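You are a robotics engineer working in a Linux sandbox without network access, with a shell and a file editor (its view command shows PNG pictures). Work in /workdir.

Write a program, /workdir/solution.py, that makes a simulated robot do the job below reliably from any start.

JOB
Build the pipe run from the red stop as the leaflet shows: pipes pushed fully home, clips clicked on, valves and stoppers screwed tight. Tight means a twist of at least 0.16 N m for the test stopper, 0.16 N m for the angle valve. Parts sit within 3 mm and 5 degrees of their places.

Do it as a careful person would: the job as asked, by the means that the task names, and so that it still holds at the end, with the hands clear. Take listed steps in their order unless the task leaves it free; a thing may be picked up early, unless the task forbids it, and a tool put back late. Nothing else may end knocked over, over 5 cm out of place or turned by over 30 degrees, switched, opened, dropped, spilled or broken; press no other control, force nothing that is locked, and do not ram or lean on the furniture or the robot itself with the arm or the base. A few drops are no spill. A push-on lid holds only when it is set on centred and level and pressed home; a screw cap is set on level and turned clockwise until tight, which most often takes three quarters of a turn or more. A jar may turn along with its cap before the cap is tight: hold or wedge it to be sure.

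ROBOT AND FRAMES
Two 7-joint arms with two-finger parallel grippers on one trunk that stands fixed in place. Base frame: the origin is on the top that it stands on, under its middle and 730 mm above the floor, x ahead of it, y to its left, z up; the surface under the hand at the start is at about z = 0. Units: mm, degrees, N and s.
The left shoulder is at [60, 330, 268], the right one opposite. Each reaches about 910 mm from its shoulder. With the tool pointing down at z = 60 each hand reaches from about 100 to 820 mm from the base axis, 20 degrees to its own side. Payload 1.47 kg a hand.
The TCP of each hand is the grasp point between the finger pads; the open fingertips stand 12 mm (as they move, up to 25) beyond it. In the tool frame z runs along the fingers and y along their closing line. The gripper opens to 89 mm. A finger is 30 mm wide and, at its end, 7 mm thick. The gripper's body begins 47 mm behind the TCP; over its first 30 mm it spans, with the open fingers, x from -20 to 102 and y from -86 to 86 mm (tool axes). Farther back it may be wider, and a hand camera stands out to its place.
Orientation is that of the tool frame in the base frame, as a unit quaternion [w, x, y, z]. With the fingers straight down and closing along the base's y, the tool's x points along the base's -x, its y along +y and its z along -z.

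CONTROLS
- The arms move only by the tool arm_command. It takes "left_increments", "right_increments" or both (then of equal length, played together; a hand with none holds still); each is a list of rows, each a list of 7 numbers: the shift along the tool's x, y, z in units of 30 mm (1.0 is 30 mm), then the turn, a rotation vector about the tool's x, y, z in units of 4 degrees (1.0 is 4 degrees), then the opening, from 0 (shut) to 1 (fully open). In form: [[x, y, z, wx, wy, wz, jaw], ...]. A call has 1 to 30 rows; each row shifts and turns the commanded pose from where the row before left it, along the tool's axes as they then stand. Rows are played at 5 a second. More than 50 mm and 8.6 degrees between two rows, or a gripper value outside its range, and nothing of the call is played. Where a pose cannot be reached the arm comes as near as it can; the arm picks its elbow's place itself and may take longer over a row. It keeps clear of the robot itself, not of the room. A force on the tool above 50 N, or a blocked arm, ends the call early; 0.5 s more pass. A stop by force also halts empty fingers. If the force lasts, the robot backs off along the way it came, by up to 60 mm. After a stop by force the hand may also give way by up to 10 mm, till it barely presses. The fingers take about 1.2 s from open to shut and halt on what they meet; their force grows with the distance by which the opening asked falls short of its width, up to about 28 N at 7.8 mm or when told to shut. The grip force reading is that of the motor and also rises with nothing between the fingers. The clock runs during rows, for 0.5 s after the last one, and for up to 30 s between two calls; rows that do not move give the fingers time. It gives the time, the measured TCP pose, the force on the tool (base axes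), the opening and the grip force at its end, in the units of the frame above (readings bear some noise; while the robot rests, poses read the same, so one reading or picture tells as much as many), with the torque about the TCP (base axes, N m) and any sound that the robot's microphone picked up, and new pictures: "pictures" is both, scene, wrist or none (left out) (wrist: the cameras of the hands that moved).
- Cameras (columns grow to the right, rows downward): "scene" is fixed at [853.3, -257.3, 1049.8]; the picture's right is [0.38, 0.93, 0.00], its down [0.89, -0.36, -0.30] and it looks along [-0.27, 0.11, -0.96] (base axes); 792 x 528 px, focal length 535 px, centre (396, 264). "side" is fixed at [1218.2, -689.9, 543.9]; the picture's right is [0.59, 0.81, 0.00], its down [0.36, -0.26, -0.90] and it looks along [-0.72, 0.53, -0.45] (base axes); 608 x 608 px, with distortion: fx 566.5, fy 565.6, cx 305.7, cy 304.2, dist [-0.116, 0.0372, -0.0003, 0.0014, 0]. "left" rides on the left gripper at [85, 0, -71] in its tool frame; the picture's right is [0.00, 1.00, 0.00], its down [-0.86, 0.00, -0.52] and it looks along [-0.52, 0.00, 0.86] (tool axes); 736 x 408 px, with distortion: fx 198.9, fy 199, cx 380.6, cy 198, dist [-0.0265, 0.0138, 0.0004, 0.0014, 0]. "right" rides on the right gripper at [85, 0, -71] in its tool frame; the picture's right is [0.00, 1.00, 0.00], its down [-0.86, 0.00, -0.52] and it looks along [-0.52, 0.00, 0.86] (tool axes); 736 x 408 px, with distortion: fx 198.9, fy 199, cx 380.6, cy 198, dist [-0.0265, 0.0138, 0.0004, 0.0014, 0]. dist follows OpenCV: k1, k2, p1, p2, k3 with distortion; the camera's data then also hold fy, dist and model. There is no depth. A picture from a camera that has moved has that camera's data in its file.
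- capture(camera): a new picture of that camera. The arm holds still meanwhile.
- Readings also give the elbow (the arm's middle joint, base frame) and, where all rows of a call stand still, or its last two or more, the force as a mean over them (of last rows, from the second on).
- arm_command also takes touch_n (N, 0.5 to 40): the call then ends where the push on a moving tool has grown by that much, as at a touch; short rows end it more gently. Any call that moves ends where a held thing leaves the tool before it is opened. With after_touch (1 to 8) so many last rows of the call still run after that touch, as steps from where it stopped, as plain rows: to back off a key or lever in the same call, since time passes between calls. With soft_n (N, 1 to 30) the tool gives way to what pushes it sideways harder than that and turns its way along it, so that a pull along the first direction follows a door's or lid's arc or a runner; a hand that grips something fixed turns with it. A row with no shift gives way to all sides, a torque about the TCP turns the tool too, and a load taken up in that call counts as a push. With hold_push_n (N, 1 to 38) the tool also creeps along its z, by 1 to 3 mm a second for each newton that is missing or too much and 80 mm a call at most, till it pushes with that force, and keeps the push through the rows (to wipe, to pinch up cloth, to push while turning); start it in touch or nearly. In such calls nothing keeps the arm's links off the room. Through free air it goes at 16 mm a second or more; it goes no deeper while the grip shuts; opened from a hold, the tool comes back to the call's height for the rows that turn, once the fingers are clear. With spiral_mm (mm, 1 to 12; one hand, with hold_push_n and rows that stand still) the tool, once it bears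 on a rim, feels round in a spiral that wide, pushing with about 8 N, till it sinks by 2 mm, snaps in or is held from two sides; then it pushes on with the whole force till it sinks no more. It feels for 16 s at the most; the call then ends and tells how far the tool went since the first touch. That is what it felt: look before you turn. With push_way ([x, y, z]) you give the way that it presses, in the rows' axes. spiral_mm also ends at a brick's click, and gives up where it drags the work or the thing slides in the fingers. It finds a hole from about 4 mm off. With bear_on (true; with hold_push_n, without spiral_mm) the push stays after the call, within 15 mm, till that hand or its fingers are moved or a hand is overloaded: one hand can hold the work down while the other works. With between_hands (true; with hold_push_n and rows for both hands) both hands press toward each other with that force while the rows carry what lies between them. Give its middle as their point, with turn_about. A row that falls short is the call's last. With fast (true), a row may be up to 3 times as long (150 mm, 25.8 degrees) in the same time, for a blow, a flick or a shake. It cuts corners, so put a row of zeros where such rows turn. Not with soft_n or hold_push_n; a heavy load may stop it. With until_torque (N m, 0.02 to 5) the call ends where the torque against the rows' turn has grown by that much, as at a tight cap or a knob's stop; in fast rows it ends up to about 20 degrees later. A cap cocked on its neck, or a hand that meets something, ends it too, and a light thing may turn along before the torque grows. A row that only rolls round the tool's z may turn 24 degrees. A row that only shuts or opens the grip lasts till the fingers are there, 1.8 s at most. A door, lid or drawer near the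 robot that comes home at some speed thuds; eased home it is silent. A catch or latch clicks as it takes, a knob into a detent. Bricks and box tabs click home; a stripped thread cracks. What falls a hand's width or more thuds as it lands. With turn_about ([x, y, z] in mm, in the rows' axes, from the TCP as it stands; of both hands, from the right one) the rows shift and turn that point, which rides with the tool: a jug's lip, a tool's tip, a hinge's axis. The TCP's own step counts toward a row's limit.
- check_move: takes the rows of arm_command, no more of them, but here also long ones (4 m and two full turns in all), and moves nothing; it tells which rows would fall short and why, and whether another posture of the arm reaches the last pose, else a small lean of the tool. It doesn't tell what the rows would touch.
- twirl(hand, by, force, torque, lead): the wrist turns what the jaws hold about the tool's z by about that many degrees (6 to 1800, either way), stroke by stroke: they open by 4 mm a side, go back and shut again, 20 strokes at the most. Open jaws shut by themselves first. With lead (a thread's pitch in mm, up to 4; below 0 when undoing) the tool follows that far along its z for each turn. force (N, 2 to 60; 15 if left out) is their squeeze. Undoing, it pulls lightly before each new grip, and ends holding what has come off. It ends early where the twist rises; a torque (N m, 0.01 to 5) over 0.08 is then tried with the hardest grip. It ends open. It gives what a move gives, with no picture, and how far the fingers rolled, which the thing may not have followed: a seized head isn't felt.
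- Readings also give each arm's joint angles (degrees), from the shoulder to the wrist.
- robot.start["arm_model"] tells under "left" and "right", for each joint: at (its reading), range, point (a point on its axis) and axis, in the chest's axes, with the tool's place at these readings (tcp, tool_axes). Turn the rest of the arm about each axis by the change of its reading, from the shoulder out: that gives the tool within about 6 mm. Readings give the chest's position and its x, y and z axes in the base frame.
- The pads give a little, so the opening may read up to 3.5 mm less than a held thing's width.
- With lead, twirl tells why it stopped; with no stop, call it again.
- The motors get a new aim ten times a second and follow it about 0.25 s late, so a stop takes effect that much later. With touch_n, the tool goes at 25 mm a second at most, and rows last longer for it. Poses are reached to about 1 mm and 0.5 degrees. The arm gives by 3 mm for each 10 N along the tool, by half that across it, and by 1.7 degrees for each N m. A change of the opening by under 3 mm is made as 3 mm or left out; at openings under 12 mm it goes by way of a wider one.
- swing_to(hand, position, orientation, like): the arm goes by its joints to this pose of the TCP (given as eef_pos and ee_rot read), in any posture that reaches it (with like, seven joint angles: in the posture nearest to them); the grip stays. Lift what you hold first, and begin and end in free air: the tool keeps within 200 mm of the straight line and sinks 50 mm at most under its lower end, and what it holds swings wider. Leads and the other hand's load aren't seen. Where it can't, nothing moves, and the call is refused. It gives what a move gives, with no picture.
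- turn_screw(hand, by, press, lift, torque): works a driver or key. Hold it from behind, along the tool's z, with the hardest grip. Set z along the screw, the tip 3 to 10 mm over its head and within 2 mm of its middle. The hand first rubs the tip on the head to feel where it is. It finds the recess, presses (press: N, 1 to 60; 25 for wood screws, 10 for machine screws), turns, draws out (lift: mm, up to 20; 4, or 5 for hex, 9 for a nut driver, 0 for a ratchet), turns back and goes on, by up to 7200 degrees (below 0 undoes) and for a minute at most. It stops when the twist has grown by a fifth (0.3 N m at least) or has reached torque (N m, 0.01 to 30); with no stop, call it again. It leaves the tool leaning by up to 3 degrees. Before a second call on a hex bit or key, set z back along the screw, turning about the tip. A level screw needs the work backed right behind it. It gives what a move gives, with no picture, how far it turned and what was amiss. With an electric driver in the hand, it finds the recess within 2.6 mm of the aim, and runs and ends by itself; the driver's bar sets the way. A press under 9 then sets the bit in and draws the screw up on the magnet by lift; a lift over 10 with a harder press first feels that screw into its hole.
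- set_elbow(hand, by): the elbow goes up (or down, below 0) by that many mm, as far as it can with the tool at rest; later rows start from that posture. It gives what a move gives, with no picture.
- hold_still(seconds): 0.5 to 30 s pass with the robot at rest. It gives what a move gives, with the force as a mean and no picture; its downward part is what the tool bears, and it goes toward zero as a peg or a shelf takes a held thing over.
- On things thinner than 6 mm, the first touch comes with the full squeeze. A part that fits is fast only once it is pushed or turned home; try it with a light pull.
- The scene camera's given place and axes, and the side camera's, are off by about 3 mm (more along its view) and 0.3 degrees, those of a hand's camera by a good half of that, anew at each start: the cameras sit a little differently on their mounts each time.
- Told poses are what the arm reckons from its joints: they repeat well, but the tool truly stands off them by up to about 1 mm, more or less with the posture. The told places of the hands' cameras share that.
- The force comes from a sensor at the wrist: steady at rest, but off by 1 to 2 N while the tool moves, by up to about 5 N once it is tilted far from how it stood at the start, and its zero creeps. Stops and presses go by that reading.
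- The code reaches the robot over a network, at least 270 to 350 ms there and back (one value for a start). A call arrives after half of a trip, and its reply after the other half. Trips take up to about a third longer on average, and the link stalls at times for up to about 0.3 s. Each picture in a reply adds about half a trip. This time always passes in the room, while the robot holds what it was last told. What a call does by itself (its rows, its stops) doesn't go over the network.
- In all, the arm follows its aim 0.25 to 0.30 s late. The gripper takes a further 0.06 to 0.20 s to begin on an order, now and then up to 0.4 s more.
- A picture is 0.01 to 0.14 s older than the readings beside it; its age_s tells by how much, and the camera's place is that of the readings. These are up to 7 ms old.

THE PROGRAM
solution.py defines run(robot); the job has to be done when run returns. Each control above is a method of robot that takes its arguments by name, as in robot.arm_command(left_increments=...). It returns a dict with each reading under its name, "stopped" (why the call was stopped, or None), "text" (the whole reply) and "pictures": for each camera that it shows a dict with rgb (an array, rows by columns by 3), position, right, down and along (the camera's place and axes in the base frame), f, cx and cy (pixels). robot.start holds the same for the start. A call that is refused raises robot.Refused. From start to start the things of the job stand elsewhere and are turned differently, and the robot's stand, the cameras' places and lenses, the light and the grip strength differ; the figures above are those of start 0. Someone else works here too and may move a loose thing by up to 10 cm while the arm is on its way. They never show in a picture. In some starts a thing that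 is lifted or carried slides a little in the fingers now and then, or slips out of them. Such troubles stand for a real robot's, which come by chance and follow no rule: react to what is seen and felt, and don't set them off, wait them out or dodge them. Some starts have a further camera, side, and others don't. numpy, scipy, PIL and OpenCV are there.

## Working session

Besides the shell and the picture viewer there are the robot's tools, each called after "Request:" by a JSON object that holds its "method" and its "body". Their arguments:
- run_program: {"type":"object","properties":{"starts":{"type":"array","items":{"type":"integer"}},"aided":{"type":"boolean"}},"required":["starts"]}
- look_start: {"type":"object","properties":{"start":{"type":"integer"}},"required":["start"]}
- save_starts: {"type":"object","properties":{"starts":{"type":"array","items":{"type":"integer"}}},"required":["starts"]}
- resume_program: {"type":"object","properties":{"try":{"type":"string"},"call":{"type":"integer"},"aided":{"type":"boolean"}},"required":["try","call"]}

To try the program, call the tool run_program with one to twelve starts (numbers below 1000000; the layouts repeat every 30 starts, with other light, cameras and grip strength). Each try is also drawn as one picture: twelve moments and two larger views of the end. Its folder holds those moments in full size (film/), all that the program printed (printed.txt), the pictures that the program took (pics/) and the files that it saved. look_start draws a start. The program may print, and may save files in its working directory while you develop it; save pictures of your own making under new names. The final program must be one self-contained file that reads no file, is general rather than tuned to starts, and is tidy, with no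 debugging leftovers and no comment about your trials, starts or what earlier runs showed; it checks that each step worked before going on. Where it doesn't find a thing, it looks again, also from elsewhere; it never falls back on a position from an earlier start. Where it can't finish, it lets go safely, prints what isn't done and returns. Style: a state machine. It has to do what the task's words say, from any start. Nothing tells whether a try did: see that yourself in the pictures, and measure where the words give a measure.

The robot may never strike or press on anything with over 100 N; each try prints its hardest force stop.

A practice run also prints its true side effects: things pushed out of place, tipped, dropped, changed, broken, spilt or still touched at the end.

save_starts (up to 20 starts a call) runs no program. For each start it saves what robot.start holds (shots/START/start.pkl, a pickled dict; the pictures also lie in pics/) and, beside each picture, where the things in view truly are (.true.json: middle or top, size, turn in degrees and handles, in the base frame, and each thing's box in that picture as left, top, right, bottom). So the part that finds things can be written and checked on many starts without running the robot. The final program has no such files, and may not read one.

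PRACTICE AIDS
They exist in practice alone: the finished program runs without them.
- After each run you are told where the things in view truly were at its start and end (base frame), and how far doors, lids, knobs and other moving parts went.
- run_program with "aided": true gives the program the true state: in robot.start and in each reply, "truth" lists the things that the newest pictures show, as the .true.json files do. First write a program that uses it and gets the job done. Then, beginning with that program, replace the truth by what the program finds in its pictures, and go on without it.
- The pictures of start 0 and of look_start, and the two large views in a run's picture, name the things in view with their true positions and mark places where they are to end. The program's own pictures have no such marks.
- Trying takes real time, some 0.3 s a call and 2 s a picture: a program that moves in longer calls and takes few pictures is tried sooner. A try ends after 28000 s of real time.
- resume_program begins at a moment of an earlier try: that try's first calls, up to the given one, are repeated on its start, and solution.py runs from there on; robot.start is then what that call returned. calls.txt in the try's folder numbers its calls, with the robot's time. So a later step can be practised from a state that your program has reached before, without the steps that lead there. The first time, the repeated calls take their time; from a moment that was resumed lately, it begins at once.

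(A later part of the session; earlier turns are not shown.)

```bash
cd /workdir; grep -h "drawn in" runs/043*/log.txt | awk '{print $3}' | sort -n | uniq -c; grep -h "drawn in" runs/043*/log.txt | head -60 | cut -c1-80 | paste - - ; grep -B14 -A3 "SETBACK the clip\|SETBACK the fingers" runs/043_start14[235]/log.txt | cut -c19-200
```

```text
     49 10
     14 14
     54 18
     12 22
      2 26
      1 30
  drawn in 10 [-21.   0.  -0.] [0.3 0.8 0.4]	  drawn in 26 [-90.  -0.  -0.] [0.7 0.5 0.4]
  drawn in 10 [-17.   0.  -0.] [ 0.3 -0.3  0.2]	  drawn in 10 [-26.   0.  -0.] [-0.3 -0.9 -0.3]
  drawn in 18 [-44.  -0.  -0.] [-0.7  0.1  0.1]	  drawn in 10 [-92.   0.  -0.] [ 0.9 -0.3 -0.2]
  drawn in 14 [-37.  -0.  -0.] [ 0.  -0.8 -0.2]	  drawn in 10 [-23.  -0.  -0.] [-0.3 -0.2 -0.2]
  drawn in 10 [-26.  -0.  -0.] [ 0.  -0.  -0.5]	  drawn in 18 [-40.   0.  -0.] [-0.5 -0.7 -0. ]
  drawn in 22 [-86.  -0.  -0.] [-0.1 -0.7 -1. ]	  drawn in 18 [-40.   0.  -0.] [ 0.2  0.4 -0.2]
  drawn in 10 [-53.  -0.  -0.] [-0.7 -0.1 -0.3]	  drawn in 10 [-15.  -0.  -0.] [-0.3  0.1  0.3]
  drawn in 10 [-26.  -0.  -0.] [-0.3 -0.8  0.3]	  drawn in 10 [-73.   0.  -0.] [-0.3 -1.  -1. ]
  drawn in 10 [-24.  -0.  -0.] [ 0.4 -0.5  0.6]	  drawn in 18 [-44.   0.  -0.] [ 0.6 -0.2  0.5]
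  drawn in 18 [-40.  -0.  -0.] [0.3 0.1 0.2]	  drawn in 10 [-100.   -0.   -0.] [ 0.5  0.9 -0.3]
  drawn in 18 [-40.   0.  -0.] [ 0.7  0.3 -0.4]	  drawn in 18 [-21.  -0.  -0.] [-0.4 -0.4 -0.5]
  drawn in 18 [-41.  -0.  -0.] [ 0.3 -0.3  0.4]	  drawn in 18 [-63.   0.  -0.] [ 0.5 -0.2  0.3]
  drawn in 10 [-47.  -0.  -0.] [-0.9  0.4 -0.3]	  drawn in 10 [-15.   0.  -0.] [-0.4  0.   0.1]
  drawn in 14 [-52.   0.  -0.] [ 0.3 -0.5  0.9]	  drawn in 10 [-79.   0.  -0.] [-0.9  0.5  1.4]
  drawn in 18 [-26.   0.  -0.] [-0.2 -0.5 -0.4]	  drawn in 22 [-20.  -0.  -0.] [-0.5 -0.2 -0.4]
  drawn in 18 [-37.  -0.   0.] [ 0.2 -0.7  0.5]	  drawn in 18 [-42.   0.  -0.] [0.3 0.1 0.1]
  drawn in 10 [-32.   0.  -0.] [-0.2 -0.3  0.7]	  drawn in 18 [-40.  -0.   0.] [-0.2  0.7 -0. ]
  drawn in 10 [-58.   0.  -0.] [-0.9 -0.1 -0. ]	  drawn in 10 [-32.  -0.  -0.] [ 0.4 -0.6  1.1]
  drawn in 26 [-60.   0.  -0.] [ 0.3 -0.6 -0. ]	  drawn in 18 [-37.   0.  -0.] [ 0.9 -0.1 -0.4]
  drawn in 10 [-24.   0.  -0.] [-0.3 -0.4  0.3]	  drawn in 18 [-36.   0.   0.] [-0.5 -0.   0.4]
  drawn in 18 [-41.   0.  -0.] [-0.1 -0.3 -0.1]	  drawn in 18 [-39.   0.  -0.] [-0.5  0.3 -0.6]
  drawn in 10 [-43.   0.  -0.] [-0.4  0.2 -0.1]	  drawn in 10 [-67.  -0.  -0.] [0.3 1.  0. ]
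  drawn in 18 [-44.   0.  -0.] [-0.5 -0.1 -0.6]	  drawn in 18 [-39.   0.  -0.] [ 0.1 -1.   0.4]
  drawn in 22 [-103.   -0.   -0.] [ 0.8  0.8 -0.5]	  drawn in 14 [-37.  -0.  -0.] [-0.1  0.7 -0. ]
  drawn in 10 [-14.  -0.  -0.] [-1.1  0.6 -1. ]	  drawn in 18 [-42.   0.  -0.] [-0.8  0.2 -0.7]
  drawn in 14 [-40.  -0.  -0.] [-0.2  0.7 -0.2]	  drawn in 22 [-79.   0.  -0.] [0.1 0.5 0.1]
  drawn in 22 [-30.   0.  -0.] [-0.4 -0.2 -0.8]	  drawn in 22 [-28.   0.  -0.] [-0.3  0.2 -0.9]
  drawn in 22 [-39.   0.   0.] [-0.1 -0.5 -0.6]	  drawn in 10 [-101.    0.   -0.] [ 0.3  0.2 -0.3]
  drawn in 18 [-44.   0.  -0.] [-0.8  0.7 -0.1]	  drawn in 18 [-38.  -0.   0.] [ 0.2 -0.5 -0.8]
  drawn in 10 [-34.   0.   0.] [-0.6  0.8  0.5]	  drawn in 18 [-41.   0.  -0.] [-0.6 -0.3 -0.1]
log.txt-SET_DOWN clip 2 @1538/2622
log.txt-  landed 8.9 [-0.4 -0.1 -0.3] [-0.6 -0. ]
log.txt-CARRY clip 2 @1545/2632
log.txt-  in hand firm plain 0.74 ev 148 [-0.1 -0.   0.1] [ 0.1 -0.2  0.1] #111 at [469.  18.  88.] err [-0.1 -0.   0.3] tilt 0/2
log.txt-  in hand slid plain 0.73 ev 146 [ 0.2 -0.   0. ] [ 0.3 -1.   0.2] #111 at [469.  18.  88.] err [-0.1 -0.   0.4] tilt 1/2
log.txt-  target moved [-0.2  0.4 -0.2]
log.txt-SET_DOWN clip 2 @1549/2640
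log.txt-  landed 9.4 [-0.8  0.3  0.5] [-0.5  0.6]
log.txt-CARRY clip 2 @1556/2652
log.txt-  in hand firm plain 0.71 ev 140 [-0.  -0.   0.1] [ 0.1 -0.1  0.1] #112 at [469.  19.  88.] err [0.5 0.2 0.4] tilt 0/2
log.txt-  in hand slid plain 0.71 ev 139 [-0.1 -0.   0.2] [ 0.2 -0.3  0.2] #112 at [468.  19.  88.] err [0.5 0.  0.4] tilt 0/2
log.txt-  target moved [0.2 0.1 0.1]
log.txt-SET_DOWN clip 2 @1560/2660
log.txt-  landed 9.8 [-1.  -0.1  0.8] [-0.6  0. ]
log.txt:SETBACK the clip did not sink into its place @1566/2672
log.txt-RECOVER clip 2 @1566/2672
log.txt-CARRY clip 2 @1568/2675
log.txt-  in hand firm plain 0.72 ev 143 [0.3 0.  0.7] [0.1 0.  0.4] #113 at [625. -18.  78.] err [-0.4 -1.6  1.7] tilt 89/85

log.txt-  landed 1.2 [-0.6 -0.4  1.1] [-0.3 -0.3]
log.txt-DRIVE clip 2 @1376/2443
log.txt-  ! left heard: snap @1402
log.txt-  pressed -1.6 [-3.   1.6 21.7] snaps 1
log.txt-VERIFY clip 2 @1406/2496
log.txt-  verify plain 0.77 [ 0.2 -0.3 -0.7] [-0.6  0.2 -2.2] #96 at [466.  68.  34.] err [ 0.2 -0.4  0.2] tilt 1/0
log.txt-FIND clip 3 @1417/2511
log.txt-  recognise white clip plain 1.04 ev 867  #99 at [643. 419.  21.] err [ 0.5 -0.1  0.8] tilt 90/90
log.txt-PLAN clip 3 @1430/2527
log.txt-  hop clip left cost 17.0 final False width 43 lean 30 -> 60 [-23.   0.  33.] to [621. 209.  13.]
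log.txt-PICK clip 3 @1430/2527
log.txt-  part moved [-0.6 -0.4 -0.6]
log.txt-  hover plain 0.77 [ 0.1 -0.3  0. ] leeway 6.0 #100 at [643. 418.  20.] err [-0.1 -0.9  0.2] tilt 90/90
log.txt-  gap 0.0 [0.5 0.  0.1] 22.7
log.txt:SETBACK the fingers did not shut on the clip as planned @1452/2551
log.txt-RECOVER clip 3 @1452/2551
log.txt-SURVEY clip 3 @1461/2559
log.txt-  parts wh(642 418) bl(608 -191) bl(510 473) wh(572 433) wh?(399 -313) wh?(459 468) ch(400 -307) ch(436 464) ch?(465 471) ch?(684 -325)

log.txt-VERIFY clip 1 @1236/2286
log.txt-  verify plain 0.65 [ 0.4  0.1 -0.3] [ 0.4 -0.7  1.3] #81 at [ 467. -153.   34.] err [0.6 0.5 0.3] tilt 1/0
log.txt-FIND clip 2 @1249/2303
log.txt-  recognise white clip plain 0.98 ev 833  #84 at [ 669. -142.   21.] err [ 0.  -0.2  0.8] tilt 92/90
log.txt-PLAN clip 2 @1264/2319
log.txt-  hop clip right cost 19.3 final False width 43 lean 0 -> 0 [-18.   0.  14.] to [576. -40.  20.]
log.txt-PICK clip 2 @1264/2324
log.txt-  part moved [-0.1 -0.2 -0.2]
log.txt-  hover plain 0.87 [-0.1 -0.   0. ] leeway 6.0 #85 at [ 669. -142.   21.] err [-0.2 -0.3  0.6] tilt 90/90
log.txt-  gap 42.7 [0.2 0.  0. ] 27.7
log.txt-  drawn in 18 [-73.   0.  -0.] [ 1.   0.2 -0. ]
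log.txt-CARRY clip 2 @1291/2353
log.txt-  in hand firm plain 0.59 ev 102 [-0.2  0.2  0. ] [ 0.1 -0.7  0.2] #86 at [576. -22.  78.] err [ 0.1 -0.2 -0.1] tilt 91/90
log.txt-  in hand slid plain 0.77 ev 169 [0.6 0.4 2.9] [  0.3 -33.1   0.5] #86 at [576. -24.  74.] err [ 0.3 -2.1 -4.5] tilt 124/90
log.txt:SETBACK the clip slid too far in the fingers @1297/2364
log.txt-RECOVER clip 2 @1297/2364
log.txt-CARRY clip 2 @1299/2366
log.txt-  in hand firm plain 0.71 ev 150 [ 0.2 -0.1 -0. ] [ 0.1 -0.   0.3] #87 at [ 668. -144.   85.] err [-1.  -1.6 -4.1] tilt 123/90

log.txt-SET_DOWN clip 2 @1305/2376
log.txt-  landed 0.7 [ 0.2 -0.3  0.5] [0.4 0.4]
log.txt-FIND clip 2 @1320/2397
log.txt-  recognise white clip plain 1.03 ev 852  #90 at [ 669. -142.   21.] err [0.1 0.2 0.9] tilt 92/90
log.txt-PLAN clip 2 @1330/2409
log.txt-  hop clip right cost 20.6 final False width 43 lean 0 -> 0 [-18.   0.  14.] to [576. -40.  20.]
log.txt-PICK clip 2 @1330/2412
log.txt-  part moved [0.5 0.6 0.2]
log.txt-  hover plain 0.98 [-0.4  0.  -0. ] leeway 6.0 #91 at [ 669. -141.   21.] err [0.2 0.9 1.1] tilt 90/90
log.txt-  gap 42.7 [ 0.  -0.1  0.5] 27.2
log.txt-  drawn in 18 [-73.  -0.  -0.] [ 0.9  0.1 -0.1]
log.txt-CARRY clip 2 @1357/2440
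log.txt-  in hand firm plain 0.55 ev 89 [-0.5  0.1 -0.1] [0.1 0.  0.2] #92 at [576. -22.  78.] err [0.6 0.7 1.5] tilt 90/90
log.txt-  in hand slid plain 0.73 ev 157 [0.  0.3 2.9] [  0.3 -33.5   0.3] #92 at [576. -24.  73.] err [ 0.8 -1.4 -3.1] tilt 124/90
log.txt:SETBACK the clip slid too far in the fingers @1363/2452
log.txt-RECOVER clip 2 @1363/2452
log.txt-CARRY clip 2 @1365/2454
log.txt-  in hand firm plain 0.69 ev 143 [ 0.  -0.3 -0. ] [ 0.1 -0.1  0.1] #93 at [ 668. -144.   87.] err [-1.4 -0.9 -3.3] tilt 123/90
```

```bash
cd /workdir; ls; ls src; wc -l src/*.py; cat mk; cp -r src src_043 2>/dev/null; sed -n 1,330p src/j_job.py
```

```text
__pycache__
dv.py
geo.py
layouts.pkl
leaflets.pkl
lib0.py
lib1.py
log.txt
mdl.py
mk
models0.py
pics
pr
rl.py
runs
shots
solution.py
src
src_030
src_037
src_039
src_040
src_042
start0
truthlib.py
v
vlib.py
a_base.py
b_shapes.py
c_models.py
d_vision.py
dev.py
e_survey.py
f_kinds.py
g_world.py
h_planner.py
i_hand.py
j_job.py
t_clip.py
t_collect.py
t_push.py
t_valve.py
   330 src/a_base.py
    84 src/b_shapes.py
    45 src/c_models.py
   122 src/d_vision.py
    30 src/dev.py
    96 src/e_survey.py
   107 src/f_kinds.py
   153 src/g_world.py
   134 src/h_planner.py
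    80 src/i_hand.py
   641 src/j_job.py
    24 src/t_clip.py
    32 src/t_collect.py
    25 src/t_push.py
     8 src/t_valve.py
  1911 total
#!/bin/bash
cd /workdir; M="src/a_base.py src/b_shapes.py src/c_models.py src/d_vision.py src/e_survey.py src/f_kinds.py src/g_world.py src/h_planner.py src/i_hand.py src/j_job.py"
if [ "$1" = final ]; then cat $M | grep -v '#DEV' > solution.py; else cat $M src/dev.py $1 > solution.py; fi
python -c "import ast;ast.parse(open('solution.py').read())"; python -m pyflakes solution.py 2>/dev/null | head


# ---------------------------------------------------------------------- job

@dataclass(eq=False)
class Station:
    """A step of the leaflet: a part of a kind goes to a place on the rail."""
    name: str
    kind: Kind
    place: np.ndarray
    entry: float = 0.0          # how far beyond its place it is set down, to be pushed toward the red stop
    base: "Station" = None      # what it is pushed or screwed into
    part: Part = None
    upsets: int = 0
    plans: int = 0
    pressed: bool = False       # whether it has had the firm push that ends all doubt

    def hopeless(self):
        return self.upsets >= MOST_UPSETS or self.plans >= MOST_PLANS


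def leaflet_steps():
    fittings = [Station(f"{kind.name} {number}", kind, shift(x, 0, RAIL_FLOOR) @ spin(Z, turn), entry)
                for kind, number, x, turn, entry
                in zip((ELBOW, TEE, TEE, ELBOW), (1, 1, 2, 2), STATIONS, (0, 0, 0, 180), (12, 22.5, 22.5, 22.5))]
    steps = fittings[:1]
    for k in range(3):
        steps += [Station(f"pipe {k + 1}", PIPE, shift(STATIONS[k] + 60, 0, PIPE_HEIGHT), 21.5, fittings[k]), fittings[k + 1]]
    steps += [Station(f"clip {k + 1}", CLIP, shift(x, 0, RAIL_FLOOR)) for k, x in enumerate(SEATS)]
    steps += [Station(f"{kind.name} on {fittings[k].name}", kind, fittings[k].place @ SCREW_SEAT, 0, fittings[k])
              for kind, k in ((VALVE, 1), (VALVE, 2), (STOPPER, 0), (STOPPER, 3))]
    return steps + [Station("closing up the run", None, fittings[3].place, 0, fittings[3])]


SCREW_SEAT = shift(z=RING_TOP - THREAD)
VIEWS = np.array([shift(-75, 70), shift(-25, 0), shift(-75, -70)])
STOP_PLAY = 0.5     # the first elbow is left so far from the red stop; the first pipe's push closes the gap
SIDESTEP = 60
TEETERING, SAFE_FOOTING = 4, 120        # distances behind the board's front edge
SLIDE_FIT, CLOSE_UP, PUSH_FIT, FIRM_PUSH, HOLD_DOWN, LEVEL, CLICK_FIT = 4, 9, 27, 38, 28, 15, 38      # the most force for each
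TIGHT = 0.28        # N m
MOST_UPSETS, MOST_PLANS = 10, 30
MOST_UPSETS = 7  #DEV

State = Enum("State", "SURVEY SECURE FIND PLAN DISLODGE PICK CARRY SET_DOWN DRIVE VERIFY CLOSE_UP RECOVER END")


class Job:
    """The state machine. Each state is a method that does its step, checks it and returns the next state."""

    def __init__(self, robot):
        readings = dict(robot.start)
        self.robot, self.hands = robot, [Hand(robot, name, readings) for name in ("left", "right")]
        self.world, self.stations, self.random = World(), leaflet_steps(), np.random.default_rng(0)
        self.todo = list(self.stations)
        self.hand = self.hands[0]       # the hand at work
        self.part = None                # the part being worked on
        self.hop = None                 # the carry under way
        self.held = None                # the part's pose in the tool's frame while the hand holds it
        self.taken_at = None            # the tool's pose where it took the part
        self.misses = 0                 # how often the held part has landed too high
        self.vain_surveys = 0

    def run(self):
        state = State.SURVEY
        while state is not State.END:
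            note(state.name, self.station.name)  #DEV
            try:
                state = getattr(self, state.name.lower())()
            except (Setback, self.robot.Refused) as trouble:
                print(f"{self.station.name}: {trouble}")
                note('SETBACK', trouble)  #DEV
                self.station.upsets += 1
                state = State.RECOVER if self.station.upsets < MOST_UPSETS + 3 else State.END
        print("Not done: " + ", ".join(station.name for station in self.todo) if self.todo else "The pipe run is built.")

    # Helpers

    @property
    def station(self):
        return (self.todo or self.stations[-1:])[0]

    def luck(self, shape):
        """Noise for the choices, which grows with upsets and detours so that a failed way is not simply repeated."""
        return self.random.random(shape) * min(self.station.upsets + self.station.plans // 5, 3)

    def goal(self, station):
        """Where a step's part is to end; what goes into a fitting follows that fitting."""
        if station.kind.screws:
            return station.base.part.pose @ SCREW_SEAT
        return moved(self.world.rail @ station.place, self.along() * (self.creep(station.base) if station.base else 0))

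    def creep(self, station):
        """How far a fitted part stands beyond its place, along the rail."""
        return (station.part.pose - self.world.rail @ station.place)[:3, 3] @ self.along()

    def short_by(self, pose):
        """How far a part at this pose still has to go toward the red stop."""
        return (pose - self.goal(self.station))[:3, 3] @ self.along()

    def along(self):
        return self.world.rail[:3, 0]

    def planner(self, part):
        mine = part.kind is self.station.kind
        return Planner(self.hands, self.world.terrain(part), self.world.bench, part.kind,
                       self.goal(self.station) if mine else part.pose, self.along() * self.station.entry, self.luck)

    def helper(self):
        return next(hand for hand in self.hands if hand is not self.hand)

    def use(self, hand):
        """Puts a hand to work, with the other one out of its way."""
        self.hand = hand
        if not self.helper().parked:
            self.helper().park(self.world.terrain())
        return hand

    def view(self, place):
        """Three close pictures of a place from different sides."""
        terrain, options = self.world.terrain(), []
        for hand, turn in product(self.hands, range(-140, 141, 20)):
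            views = placed(spin(Z, bearing(place - hand.shoulder) + turn) @ DOWN, (*place[:2], 88)) @ VIEWS
            rise = max(0, 12 - clearance(terrain, views, hand_points(FULL_GAP, 0)))
            views = shift(z=rise) @ views
            cost = rise / 10 + abs(turn) / 50 + 30 * np.exp(-hand.ease(views).min() / 6) - place[1] * hand.side / 100
            options.append((cost + 2 * hand.parked + self.luck(()), hand, views))
        _, hand, views = min(options, key=lambda option: option[0])
        self.use(hand)
        pictures = []
        for view in views:
            hand.travel(terrain, view)
            pictures.append(hand.look())
        return pictures

    def examine(self, part):
        """Looks closely at a loose part, and at its neighbours if they show. Tells whether it is there."""
        pictures = self.view(part.place)
        self.world.align(pictures, part.place)
        for picture, other in product(pictures, self.world.parts):
            picture.cover(other.prisms() if other is not part and (other.fitted or other.fresh) else [])
        if not self.world.recognise(part, pictures):
            part.kind, part.doubt = None, 2
            return False
        for other in self.world.loose():
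            if not other.fresh and other.distance(part.place) < 100 and other in self.world.parts:
                self.world.recognise(other, pictures, thorough=False)
        return True

    def fingertip_pose(self, hand, terrain, places):
        """The best pose for touching one of the places from above with shut fingers; each place comes with a cost."""
        tools = every([shift(*place[:3]) for place in places], shift(z=fingertip(0)) @ ROUND @ DOWN)
        costs = strain(terrain, hand, shift(z=3) @ tools, np.zeros(len(tools)))[0] + np.repeat(places[:, 3], len(ROUND))
        costs += np.abs(hand.posture(tools)[:, 6]) / 100
        return costs.min(), tools[costs.argmin()]

    def touch(self, hand, terrain, tool, coming_from=0 * X, beyond=4):
        """Sets the shut fingers on a top where the tool pose says that it is. Tells whether it is there."""
        hand.grip(0)
        hover = moved(tool, Z * max(15, 12 - clearance(terrain, tool, hand.outline())))
        hand.travel(terrain, moved(hover, coming_from))
        hand.move(hover, step=15, rest=1)
        height = hand.lower(tool, beyond)
        if height > 3.5:
            raise Setback("the fingertips met something on the way down")
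        return height > -3.5

    def engaged(self, pose):
        """Whether a part at this pose is lined up with its place and only needs driving home."""
        station = self.station
        for twin in self.goal(station) @ turns(Z, station.kind.twins):
            error = inv(twin) @ pose
            x, y, z = (pose - twin)[:3, 3] @ self.world.rail[:3, :3]
            upright = angle_between(error[:3, 2], Z) < 8 or station.kind is PIPE
            if upright and (station.kind.screws or angle_between(error[:3, 0], X) < 8):
                if station.entry:
                    return -5 < x < station.entry - 5.5 and abs(y) < 5 and -5 < z < (8 if station.kind is PIPE and x < 12 else 5)
                return np.hypot(x, y) < 2.5 and z < (7.5 if station.kind.screws else 3.5)
        return False

    # States

    def survey(self):
        """Finds the bench and the loose parts, roughly, with the scene camera."""
        world = self.world
        for hand in self.hands:
            hand.park(Terrain([]) if world.bench is None else world.terrain())
        picture = Picture(self.robot.capture(camera="scene")["pictures"]["scene"])
        seen, first = find_bench(picture), world.bench is None
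        if first:
            world.bench = placed(spin(Z, bearing(seen[:3, 0])), (*seen[:2, 3], 0))
            world.rail, world.leaflet = world.bench @ RAIL_ON_BENCH, find_leaflet(picture, seen)
            for hand in self.hands if world.leaflet is not None else ():
                hand.hurdle = world.bench @ world.leaflet @ LEAFLET_TOP
            place = apply(world.rail, X * STATIONS[0])
            pictures = self.view(place)
            world.align(pictures, place, spans=range(-12, 13, 6))
            note('  bench', world.bench[:3, 3].round(1), turn_of(world.bench).round(2), 'rail', world.rail[:3, 3].round(1), turn_of(world.rail).round(2), support(RAIL, world.rail, pictures))  #DEV
            if support(RAIL, world.rail, pictures)[0] < 0.3:
                self.hand.park(world.terrain())
                world.bench = None
                raise Setback("the rail was not found")
        world.parts = [part for part in world.parts if part.kind or part.doubt == 2 and self.vain_surveys < 2]
        for part in world.parts:
            part.fresh = False
        wanted = [station.kind.material for station in self.todo if station.kind]
        world.add_spots(world.spots(picture, seen), wanted)
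        if self.vain_surveys:
            for x in (-300, -100, 100, 300):
                hand = self.use(max(self.hands, key=lambda hand: hand.side * apply(world.bench, X * x)[1]))
                place = apply(world.bench, np.array([x, -30, 260]))
                hand.travel(world.terrain(), placed(spin(Z, bearing(place - hand.shoulder)) @ DOWN, place))
                world.add_spots(world.spots(hand.look(), world.bench), [])
        note('  parts', ' '.join('%s%s(%d %d)' % (p.material[:2], '?' * p.doubt, *p.place[:2]) for p in world.parts if not p.fitted))  #DEV
        return State.SECURE

    def secure(self):
        """Brings in a part that teeters on the board's front edge, from where the work could shake it off the table."""
        world = self.world
        for part in sorted(world.loose(), key=world.footing):
            suspect = world.footing(part) < (TEETERING if part.kind else TEETERING + 12) and part in world.parts
            if suspect and self.examine(part) and world.footing(part) < TEETERING:
                self.part, self.hop = part, self.planner(part).aside(part.pose, part.place)
                note('  securing', part.kind.name, self.hop and (self.hop.cost, self.hop.grasp['width'], self.hop.target[:3, 3]))  #DEV
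                if self.hop:
                    return State.PICK
        return State.FIND

    def find(self):
        """Takes the parts in the order in which they lie; looks closely at the next and at what is near it or its place."""
        kind = self.station.kind
        if self.station.hopeless():
            return State.RECOVER
        if kind is None:
            return State.CLOSE_UP
        goal = self.goal(self.station)[:3, 3]
        choice = [part for part in self.world.parts if part.material == kind.material and not part.fitted and part.doubt < 2
                  and (part.kind in (None, kind) or self.vain_surveys and not part.fresh)]
        if not choice:
            self.vain_surveys += 1
            raise Setback(f"no {kind.name} was found")
        self.part = min(choice, key=lambda part: (part is not self.part, part.doubt, part.place @ self.along()))
        likely = not self.part.doubt
        if not self.examine(self.part):
            return State.SURVEY if likely else State.FIND
        if self.part.kind is not kind:
            return State.FIND
        for other in self.world.loose():
            if not other.fresh and min(other.distance(self.part.place), other.distance(goal)) < 85 and other in self.world.parts:
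                self.examine(other)
        self.vain_surveys = 0
        return State.PLAN

    def plan(self):
        """Chooses the next carry: for the part itself, or for a neighbour that is in the way."""
        part, goal = self.part, self.goal(self.station)
        self.station.plans += 1
        if self.engaged(part.pose) and not (part.kind.screws or part.kind is PIPE and self.station.pressed):
            return State.DRIVE
        others = [other for other in self.world.loose() if other is not part and other.kind]
        path = apply(np.array([goal, moved(goal, self.along() * self.station.entry)]), part.kind.shape.points)
        free = Terrain([prism for other in others for prism in other.prisms()]).above(path, 4).min() > 0
        self.hop = self.planner(part).plan(part.pose) if free else None
        near = [(other.distance(place), other, place) for other in others for place in (part.place, goal[:3, 3])[1 - free:]]
        for distance, other, place in sorted(near, key=lambda entry: entry[0]):
            if not self.hop and distance < 110 and (other.fresh or self.examine(other)):
                self.part, self.hop = other, self.planner(other).aside(other.pose, place)
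        if not self.hop and free:
            self.part, self.hop = part, self.planner(part).aside(part.pose, part.place)
        if not self.hop:
            self.part = part if free or not others else min(others, key=lambda other: other.distance(goal[:3, 3]))
            return State.DISLODGE
        note('  hop', self.part.kind.name, self.hop.arm.name, 'cost %.1f final %s width %.0f' % (self.hop.cost, self.hop.final, self.hop.grasp['width']), 'lean %.0f -> %.0f' % tuple(angle_between((p @ self.hop.grasp['pose'])[:3, 2], -Z) for p in (self.part.pose, self.hop.target)), self.hop.grasp['pose'][:3, 3].round(), 'to', self.hop.target[:3, 3].round())  #DEV
        return State.PICK

    def dislodge(self):
        """Slides a part that offers no grasp a little way toward open ground, with the side of the shut fingers."""
        part, terrain, others = self.part, self.world.terrain(), self.world.terrain(self.part)
        points, options = apply(part.pose, part.kind.shape.points), []
        for hand, turn, across, up in product(self.hands, ROUND, CROSSWISE, (-4, 2)):
            way = turn[:3, 0]
            behind = part.place + way * ((points - part.place) @ way).min() + Z * (up + fingertip(0))
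            tools = np.array([placed(turn @ across @ DOWN, behind + way * far) for far in (-22, -8, 6, 20)])
            cost = strain(terrain, hand, tools[:1], np.zeros(1))[0][0] + strain(others, hand, tools, np.zeros(4))[0].max()
            cost += sum(max(0, -others.above(points + way * far)) for far in (10, 20, 30)) + up / 3
            x, y, _ = apply(inv(self.world.bench), part.place + 30 * way)
            options.append((cost + max(abs(x) - 480, abs(y) - 160, 0) / 3 + self.luck(()), hand, tools[0], way))
        cost, hand, tool, way = min(options, key=lambda option: option[0])
        if np.isinf(cost):
            raise Setback(f"the {part.kind.name} can be neither grasped nor pushed")
        self.touch(self.use(hand), terrain, tool, beyond=0)
        hand.feel(42 * way, 6, 3)
        note('  dislodged', hand.name, 'cost %.1f' % cost, way.round(1), (hand.pose() - tool)[:3, 3].round(1), hand.load().round(1))  #DEV
        hand.nudge(-5 * way)
        hand.withdraw(terrain)
        part.put(moved(part.pose, 20 * way))
        return State.FIND

    def pick(self):
        """Checks from above that the part is still there, and takes it."""
        part, grasp, hand = self.part, self.hop.grasp, self.use(self.hop.arm)
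        shape, width, terrain = part.kind.shape, grasp["width"], self.world.terrain()
        tool = part.pose @ grasp["pose"]
        leeway = strain(self.world.terrain(part), hand, tool[None], width[None])[1][0]
        rise = Z * max(15, 12 - clearance(terrain, tool, hand_points(width, (FULL_GAP - width) / 2)))
        hand.travel(terrain, moved(tool, rise))
        pictures = [hand.look()]
        before = part.pose  #DEV
        self.world.align(pictures, part.place)
        note('  part moved', (part.pose - before)[:3, 3].round(1))  #DEV
        pose = refine(shape, part.pose, pictures, (1.5, 1.5, 0.3, 0, 0, 2), shift(*part.place))
        note('  hover plain %.2f' % (support(shape, pose, pictures)[0] / part.kind.plain), (pose - part.pose)[:3, 3].round(1), 'leeway', leeway, versus(part.kind, pose))  #DEV
        if support(shape, pose, pictures)[0] < 0.33 * part.kind.plain:
            raise Setback(f"the {part.kind.name} is no longer where it was")
        part.put(pose)
        tool = pose @ grasp["pose"]
        hand.grip(width + 2 * leeway)
        hand.move(moved(tool, rise))
        if hand.lower(tool) > 2.5:
            raise Setback("the fingers met something on the way down")
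        held = inv(hand.pose()) @ pose
        held[1, 3] = inv(grasp["pose"])[1, 3]
        hand.grip(0)
        note('  gap', hand.gap(), hand.load().round(1), hand.read('grasp_force'))  #DEV
        if not -5 < hand.gap() - width < 3:
            hand.grip(width + 2 * leeway)
            raise Setback(f"the fingers did not shut on the {part.kind.name} as planned")
        self.held, self.taken_at, self.misses = held, tool, 0
        if self.hop.final and self.engaged(pose):
            return State.DRIVE
```

```bash
cd /workdir; sed -n 330,700p src/j_job.py
```

```text
            return State.DRIVE
        if self.world.footing(part) < SAFE_FOOTING - 20:
            self.draw_in()
        return State.CARRY

    def draw_in(self):
        """Brings the held part in from the front edge before it is lifted high, so that it could not fall off the table."""
        hand, terrain = self.hand, self.world.terrain(self.part)
        inward = self.world.bench[:3, 1] * (SAFE_FOOTING - self.world.footing(self.part))
        points = np.vstack([hand.outline(), apply(self.held, self.part.kind.shape.points)])
        for rise, share in sorted(product(range(10, 50, 4), (1, 0.6)), key=lambda option: option[0] - 30 * option[1]):
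            path = np.array([moved(hand.pose(), Z * rise + inward * far) for far in np.linspace(0, share, 25)])
            if terrain.above(apply(path, points), 4).min() > 5 and hand.ease(path).min() > 0:
                hand.nudge(Z * rise, step=15)
                hand.feel(inward * share, 6, 5)
                note('  drawn in', rise, (inward * share).round(), (hand.pose() - path[-1])[:3, 3].round(1))  #DEV
                return

    def carry(self):
        """Brings the part over its target and measures both."""
        part, hop, hand = self.part, self.hop, self.hand
        terrain = self.world.terrain(part)
        for _ in range(3):
            tool, load = self.set_in_pose() @ inv(self.held), apply(self.held, part.kind.shape.points)
            rise = max(12 - clearance(terrain, tool, np.vstack([hand.outline(), load])), 25 - terrain.above(apply(tool, load), 8))
            hand.travel(terrain, moved(tool, Z * rise), load)
            picture = hand.look()
            if hand.gap() < hop.grasp["width"] / 2:
                raise Setback(f"the {part.kind.name} has slipped out")
            self.held, slid = self.find_in_hand(picture)
            if not slid:
                break
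            if self.taken_at is None:
                hop.target = tool @ self.held
            elif not self.can_set_down(terrain):
                raise Setback(f"the {part.kind.name} slid too far in the fingers")
        picture.cover(part.kind.shape.at(hand.pose() @ self.held))
        bench, goal = self.world.bench, self.goal(self.station)
        self.world.align([picture], hop.target[:3, 3])
        if hop.final and part.kind.screws:
            self.measure(self.station.base.part, [picture])
        before = hop.target  #DEV
        hop.target = self.goal(self.station) @ inv(goal) @ hop.target if hop.final else self.world.bench @ inv(bench) @ hop.target
        note('  target moved', (hop.target - before)[:3, 3].round(1))  #DEV
        return State.SET_DOWN

    def set_in_pose(self):
        return moved(self.hop.target, self.along() * self.station.entry * self.hop.final)

    def can_set_down(self, terrain):
        tools = shift(z=1.5) @ np.array([self.set_in_pose(), self.hop.target]) @ inv(self.held)
        axial = angle_between(self.held[:3, 2], -Z) < 4 and np.hypot(*self.held[:2, 3]) < 3
        return (np.isfinite(strain(terrain, self.hand, tools, np.full(2, self.hop.grasp["width"]))[0]).all()
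                and (axial or not (self.hop.final and self.part.kind.screws)))

    def find_in_hand(self, picture):
        """The held part's pose in the tool's frame, and whether it has slid from where it was."""
        shape, tool = self.part.kind.shape, self.hand.pose()
        pads = tool @ shift(z=fingertip(self.hand.gap()) - 9)
        twists = turns(Z, range(-12, 13, 4) if self.part.kind in (ELBOW, TEE) else [0])     # they are held by a round neck
        firm = locate(shape, tool @ self.held @ twists, [picture], (0.6, 0.4, 0.6, 0.7, 1, 1), pads)
        plumb = pads @ spin(Y, angle_about(pads[:3, 1], pads[:3, 2], -Z))
        starts = [plumb @ shift(z=sag) @ spin(Y, turn) @ inv(plumb) @ firm for sag, turn in product((0, 4, 8), range(-24, 25, 8))]
        slid = locate(shape, starts, [picture], (0.8, 0.4, 3, 0.7, 8, 1), plumb)
        (a, evidence), (b, rival) = (support(shape, pose, [picture]) for pose in (firm, slid))
        for tag, pose, sh, ev in ('firm', firm, a, evidence), ('slid', slid, b, rival):  #DEV
            d = inv(pads) @ pose @ inv(tool @ self.held) @ pads  #DEV
            note('  in hand', tag, 'plain %.2f ev %.0f' % (sh / self.part.kind.plain, ev), d[:3, 3].round(1), turn_of(d).round(1), versus(self.part.kind, pose))  #DEV
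        has_slid = rival > (evidence + 15 if self.misses and self.part.kind is not PIPE else 1.25 * evidence + 35)
        return inv(tool) @ (slid if has_slid else firm), has_slid

    def measure(self, part, pictures, shifts=(0, -2.5, 2.5, 5)):
        """Follows a fitting that may have crept along the rail."""
        starts = [moved(part.pose, self.along() * x) for x in shifts]
        part.put(locate(part.kind.shape, starts, pictures, (2, 1, 0.2, 0, 0, 1)))
        note('  measure', part.kind.name, (inv(self.world.rail) @ part.pose)[:3, 3].round(1), versus(part.kind, part.pose))  #DEV

    def set_down(self):
        """Lowers the part by touch and lets go unless it is to be driven home; if it lands too high, it is measured anew."""
        part, hop, hand = self.part, self.hop, self.hand
        tool = self.set_in_pose() @ inv(self.held)
        hand.move(moved(placed(tool, hand.aim[:3, 3]), (tool - hand.pose())[:3, 3] * (1, 1, 0)))
        if part.kind is PIPE:       # it lands off its middle, and would pivot under a firmer touch
            hand.lower(moved(tool, 3.5 * Z))
            hand.push(moved(tool, -6 * Z), -Z, 1.2)
        else:
            hand.lower(tool, beyond=6)
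        note('  landed %.1f' % (hand.pose() - tool)[2, 3], hand.load().round(1), (hand.pose() - tool)[:2, 3].round(1))  #DEV
        if part.kind.screws and hop.target[2, 2] > 0.9 and self.taken_at is not None:
            down = self.find_hole(tool)
        else:
            down = (hand.pose() - tool)[2, 3] < (4.8 if hop.final and part.kind is CLIP else 3.5 if hop.final else 8)
        if not down and self.taken_at is not None:
            self.misses += 1
            if self.misses > 2:
                raise Setback(f"the {part.kind.name} did not sink into its place")
            return State.CARRY
        hand.relax()
        part.put(hand.pose() @ self.held)
        if hop.final and part.kind is not CLIP:
            return State.DRIVE
        self.let_go()
        return State.DRIVE if hop.final else State.FIND

    def find_hole(self, tool):
        """Tells whether the held part's thread stands in its hole, after feeling round for it if it is on the rim."""
        hand = self.hand
        for felt_round in (False, True):
            height = (hand.pose() - tool)[2, 3]
            if height < THREAD - 2.4 or height < THREAD + 3 and hand.hemmed_in(self.world.rail[:3, 1]):
                return True
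            if felt_round or height > THREAD + 6:
                return False
            hand.play([], rest=3, hold_push_n=6, spiral_mm=5, push_way=(-hand.pose()[2, :3]).tolist())
            note('  spiral', (hand.pose() - tool)[:3, 3].round(1), hand.load().round(1))  #DEV
            hand.aim = hand.pose()
            hand.relax()

    def let_go(self):
        hand, part = self.hand, self.part
        part.put(hand.pose() @ self.held)
        leeway = strain(self.world.terrain(part), hand, moved(hand.pose(), Z)[None], self.hop.grasp["width"][None])[1][0]
        self.held, part.fresh = None, False
        hand.grip(hand.gap() + 2 + 2 * leeway)
        hand.withdraw(self.world.terrain())

    def drive(self):
        """Pushes, clicks or screws the part home."""
        station = self.station
        if station.kind is CLIP:
            self.press_on(apply(self.goal(station), Z * CLIP_TOP), CLICK_FIT)
        elif station.kind.screws:
            self.screw_in()
        elif self.held is None:
            self.press_home()
        elif station.kind is PIPE:
            self.hold_down(station.base.part)
            self.push_home(PUSH_FIT, beyond=10, tries=3)
            self.hand.press(SLIDE_FIT)      # lays the pipe level on its seat
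            note('  levelled', self.hand.pose()[:3, 3], self.hand.load().round(1))  #DEV
            self.hand.relax()
            self.stand_back()
            self.let_go()
        else:
            self.push_home(SLIDE_FIT, beyond=-STOP_PLAY if station is self.stations[0] else 4, tries=8)
            self.let_go()
        return State.VERIFY

    def push_home(self, force, beyond, tries):
        """Pushes the held part toward the red stop, at most so far beyond its place; feels about if it catches on a rim."""
        hand, along = self.hand, self.along()
        home = self.hop.target @ inv(self.held)
        home[2, 3] = hand.pose()[2, 3]
        for y, z in [(0, 0), (1.5, 0), (-1.5, 0), (0, 2.5), (2, 2.5), (-2, 2.5), (3, 0), (-3, 0)][:tries]:
            aim = moved(home, self.world.rail[:3, :3] @ (-beyond, y, z))
            hand.settle(aim[:3, 3] + along * ((hand.pose() - aim)[:3, 3] @ along + 2.5 * bool(y or z)))
            hand.push(aim, -along, force)
            note('  pushed to', ((hand.pose() - home)[:3, 3] @ self.world.rail[:3, :3]).round(1), hand.load().round(1), (y, z))  #DEV
            hand.relax()
            note('  relaxed', ((hand.pose() - home)[:3, 3] @ self.world.rail[:3, :3]).round(1), hand.load().round(1), self.helper().load().round(1))  #DEV
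            if (hand.pose() - home)[:3, 3] @ along < 9:
                break

    def press_home(self):
        """Levels a part that has stopped short in the run, and pushes it on."""
        station, part = self.station, self.part
        if part.kind is not PIPE and (part.pose - self.goal(station))[2, 3] > 1.5:
            self.press_on(apply(part.pose, Z * RING_TOP), LEVEL)
        last = next((step.part for step in reversed(self.stations) if step.part and step.kind in (ELBOW, TEE)), None)
        self.push_from_behind(part, self.short_by(part.pose), FIRM_PUSH if last else SLIDE_FIT, held_down=last)
        station.pressed = True

    def push_from_behind(self, part, distance, force, lean=0, held_down=None):
        """Pushes a part in the run toward the red stop with the edge of the shut fingers."""
        rail, along, terrain = self.world.rail, self.along(), self.world.terrain()
        hand = self.use(max(self.hands, key=lambda hand: hand.side * along[1]))
        back = apply(inv(rail) @ part.pose, part.kind.shape.points)[:, 0].max()
        tools = rail @ shift(back + 19, 0, PIPE_HEIGHT - 5) @ spin(Y, lean) @ shift(z=fingertip(0)) @ LENGTHWISE @ DOWN
        tool = tools[hand.ease(tools).argmax()]
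        self.touch(hand, terrain, tool, beyond=0)
        if held_down:
            self.hold_down(held_down)
        hand.push(moved(tool, -along * (distance + 15)), -along, force)
        note('  pushed from behind', ((hand.pose() - tool)[:3, 3] @ rail[:3, :3]).round(1), hand.load().round(1))  #DEV
        hand.relax(resting=0)
        hand.nudge(3 * along)
        self.stand_back()
        hand.withdraw(terrain)

    def hold_down(self, fitting):
        """Presses on a fitting with the other hand's shut fingers, so that neither it tips nor the board slides."""
        helper = self.helper()
        tip = placed(self.world.rail, apply(fitting.pose, Z * RING_TOP)) @ shift(6, 0, 2.8) @ spin(Y, -45)
        tools = tip @ CROSSWISE @ DOWN @ shift(z=-fingertip(0))
        if not self.touch(helper, self.world.terrain(self.part), tools[helper.ease(tools).argmax()], -SIDESTEP * self.along()):
            raise Setback(f"the {fitting.kind.name} could not be held down")
        helper.press(HOLD_DOWN)
        note('  holding', helper.pose()[:3, 3], helper.load().round(1))  #DEV

    def stand_back(self):
        """Takes the other hand out of the way."""
        helper, terrain = self.helper(), self.world.terrain(self.part)
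        if not helper.parked:
            helper.relax(resting=0)
            helper.nudge(20 * Z, step=10)
            helper.nudge(SIDESTEP * helper.side * Y)
            helper.withdraw(terrain)
            helper.park(terrain)

    def press_on(self, top, force):
        terrain = self.world.terrain()
        options = [(*self.fingertip_pose(hand, terrain, np.array([[*top, hand.parked]])), hand) for hand in self.hands]
        _, tool, hand = min(options, key=lambda option: option[0])
        self.touch(self.use(hand), terrain, tool)
        snaps = hand.snaps  #DEV
        hand.press(force)
        note('  pressed %.1f' % (hand.pose() - tool)[2, 3], hand.load().round(1), 'snaps', hand.snaps - snaps)  #DEV
        hand.withdraw(terrain)

    def screw_in(self):
        hand = self.hand
        hand.press(2)
        for _ in range(4):
            reply = hand.call("twirl", hand=hand.name, by=1500, force=15, torque=TIGHT, lead=1.8)
            note('  twirl', extras(reply), hand.pose()[:3, 3].round(1))  #DEV
            if reply["stopped"]:
                break
        hand.aim, hand.opening = hand.pose(), hand.gap()
        note('  creep %.1f' % ((hand.pose() - self.world.rail @ self.station.place)[:3, 3] @ self.along()))  #DEV
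        self.part.put(self.goal(self.station))
        self.held = None
        hand.withdraw(self.world.terrain())
        if "torque" not in (reply["stopped"] or ""):
            raise Setback(f"the {self.part.kind.name} did not come tight")

    def verify(self):
        """Measures the part against its place; one that is not home is taken up again."""
        station, part, world = self.station, self.part, self.world
        shape, place = part.kind.shape, self.goal(station)[:3, 3] + self.along() * 22 * (part.kind is PIPE)
        pictures = self.view(place)
        world.align(pictures, place)
        if station.base:
            self.measure(station.base.part, pictures)
        if part.kind is PIPE:
            for picture in pictures:
                picture.cover(station.base.part.prisms())
        goal = self.goal(station)
        if station.entry:
            skews = [shift(-47) @ spin((0, *skew)) @ shift(47) for skew in product((0, -2.5), (0, -2.5, 2.5))]
            starts = every([moved(goal, self.along() * x) for x in range(-3, 25, 3)], skews if part.kind is PIPE else skews[:1])
        else:
            starts = every([moved(goal, Z * z) for z in (0, 3, 6)], turns(Z, range(0, 360, 30) if part.kind is VALVE else [0]))
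        pose = locate(shape, starts, pictures, (3, 3, 3, 3, 3, 5))
        x, y, z = (pose - goal)[:3, 3] @ world.rail[:3, :3]
        plain = support(shape, pose, pictures)[0] / part.kind.plain
        note('  verify plain %.2f' % plain, np.round((x, y, z), 1), turn_of(inv(goal) @ pose).round(1), versus(part.kind, pose))  #DEV
        if plain < (0.65 if part.kind is PIPE else 0.45):
            raise Setback(f"the {part.kind.name} is not at its place")
        part.put(pose)
        short = station.entry and x > (2.6 if station.pressed else 1.4)
        if short or abs(y) > 3 or z > (2.5 if part.kind is PIPE or part.kind.screws else 1.5) or not self.engaged(pose):
            if station.entry and self.engaged(pose) and not station.pressed:
                return State.DRIVE
            raise Setback(f"the {part.kind.name} is not home")
        station.part, part.fitted, self.part = part, True, None
        if part.kind in (ELBOW, TEE):
            part.put(part.kind.squared(pose))
        self.todo.remove(station)
        return State.FIND

    def close_up(self):
        """Screwing can draw the fittings apart along the rail; if it has, pushes the run back against the red stop."""
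        last = self.station.base
        for allowed, force in ((1.5, CLOSE_UP), (3, LEVEL), (4.5, None)):
            pictures = self.view(last.part.place)
            self.world.align(pictures, last.part.place)
            self.measure(last.part, pictures, np.arange(-10, 6, 2.5))
            note('  creep of the run %.1f' % self.creep(last))  #DEV
            if self.creep(last) < allowed:
                self.todo.remove(self.station)
                break
            if force:
                self.push_from_behind(last.part, self.creep(last), force, lean=20)
        self.hand.park(self.world.terrain())
        return State.END

    def recover(self):
        """Gets the hands free after an upset. A part that is still held goes back to where it was taken."""
        hand, world = self.hand, self.world
        if self.held is not None:
            hand.aim = hand.pose()
            self.stand_back()
            hand.grip(0)
            if hand.gap() < 5:
                self.held = None
            elif self.engaged(hand.pose() @ self.held):
                self.let_go()
            elif self.taken_at is not None:
                self.hop, self.taken_at = replace(self.hop, target=self.taken_at @ self.held, final=False), None
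                return State.CARRY
            else:
                hand.lower(moved(hand.pose(), -150 * Z))
                self.let_go()
        for hand in self.hands:
            if not hand.parked and world.bench is not None:
                hand.withdraw(world.terrain())
                hand.park(world.terrain())
        return State.END if self.station.hopeless() else State.SURVEY


def run(robot):
    Job(robot).run()
```

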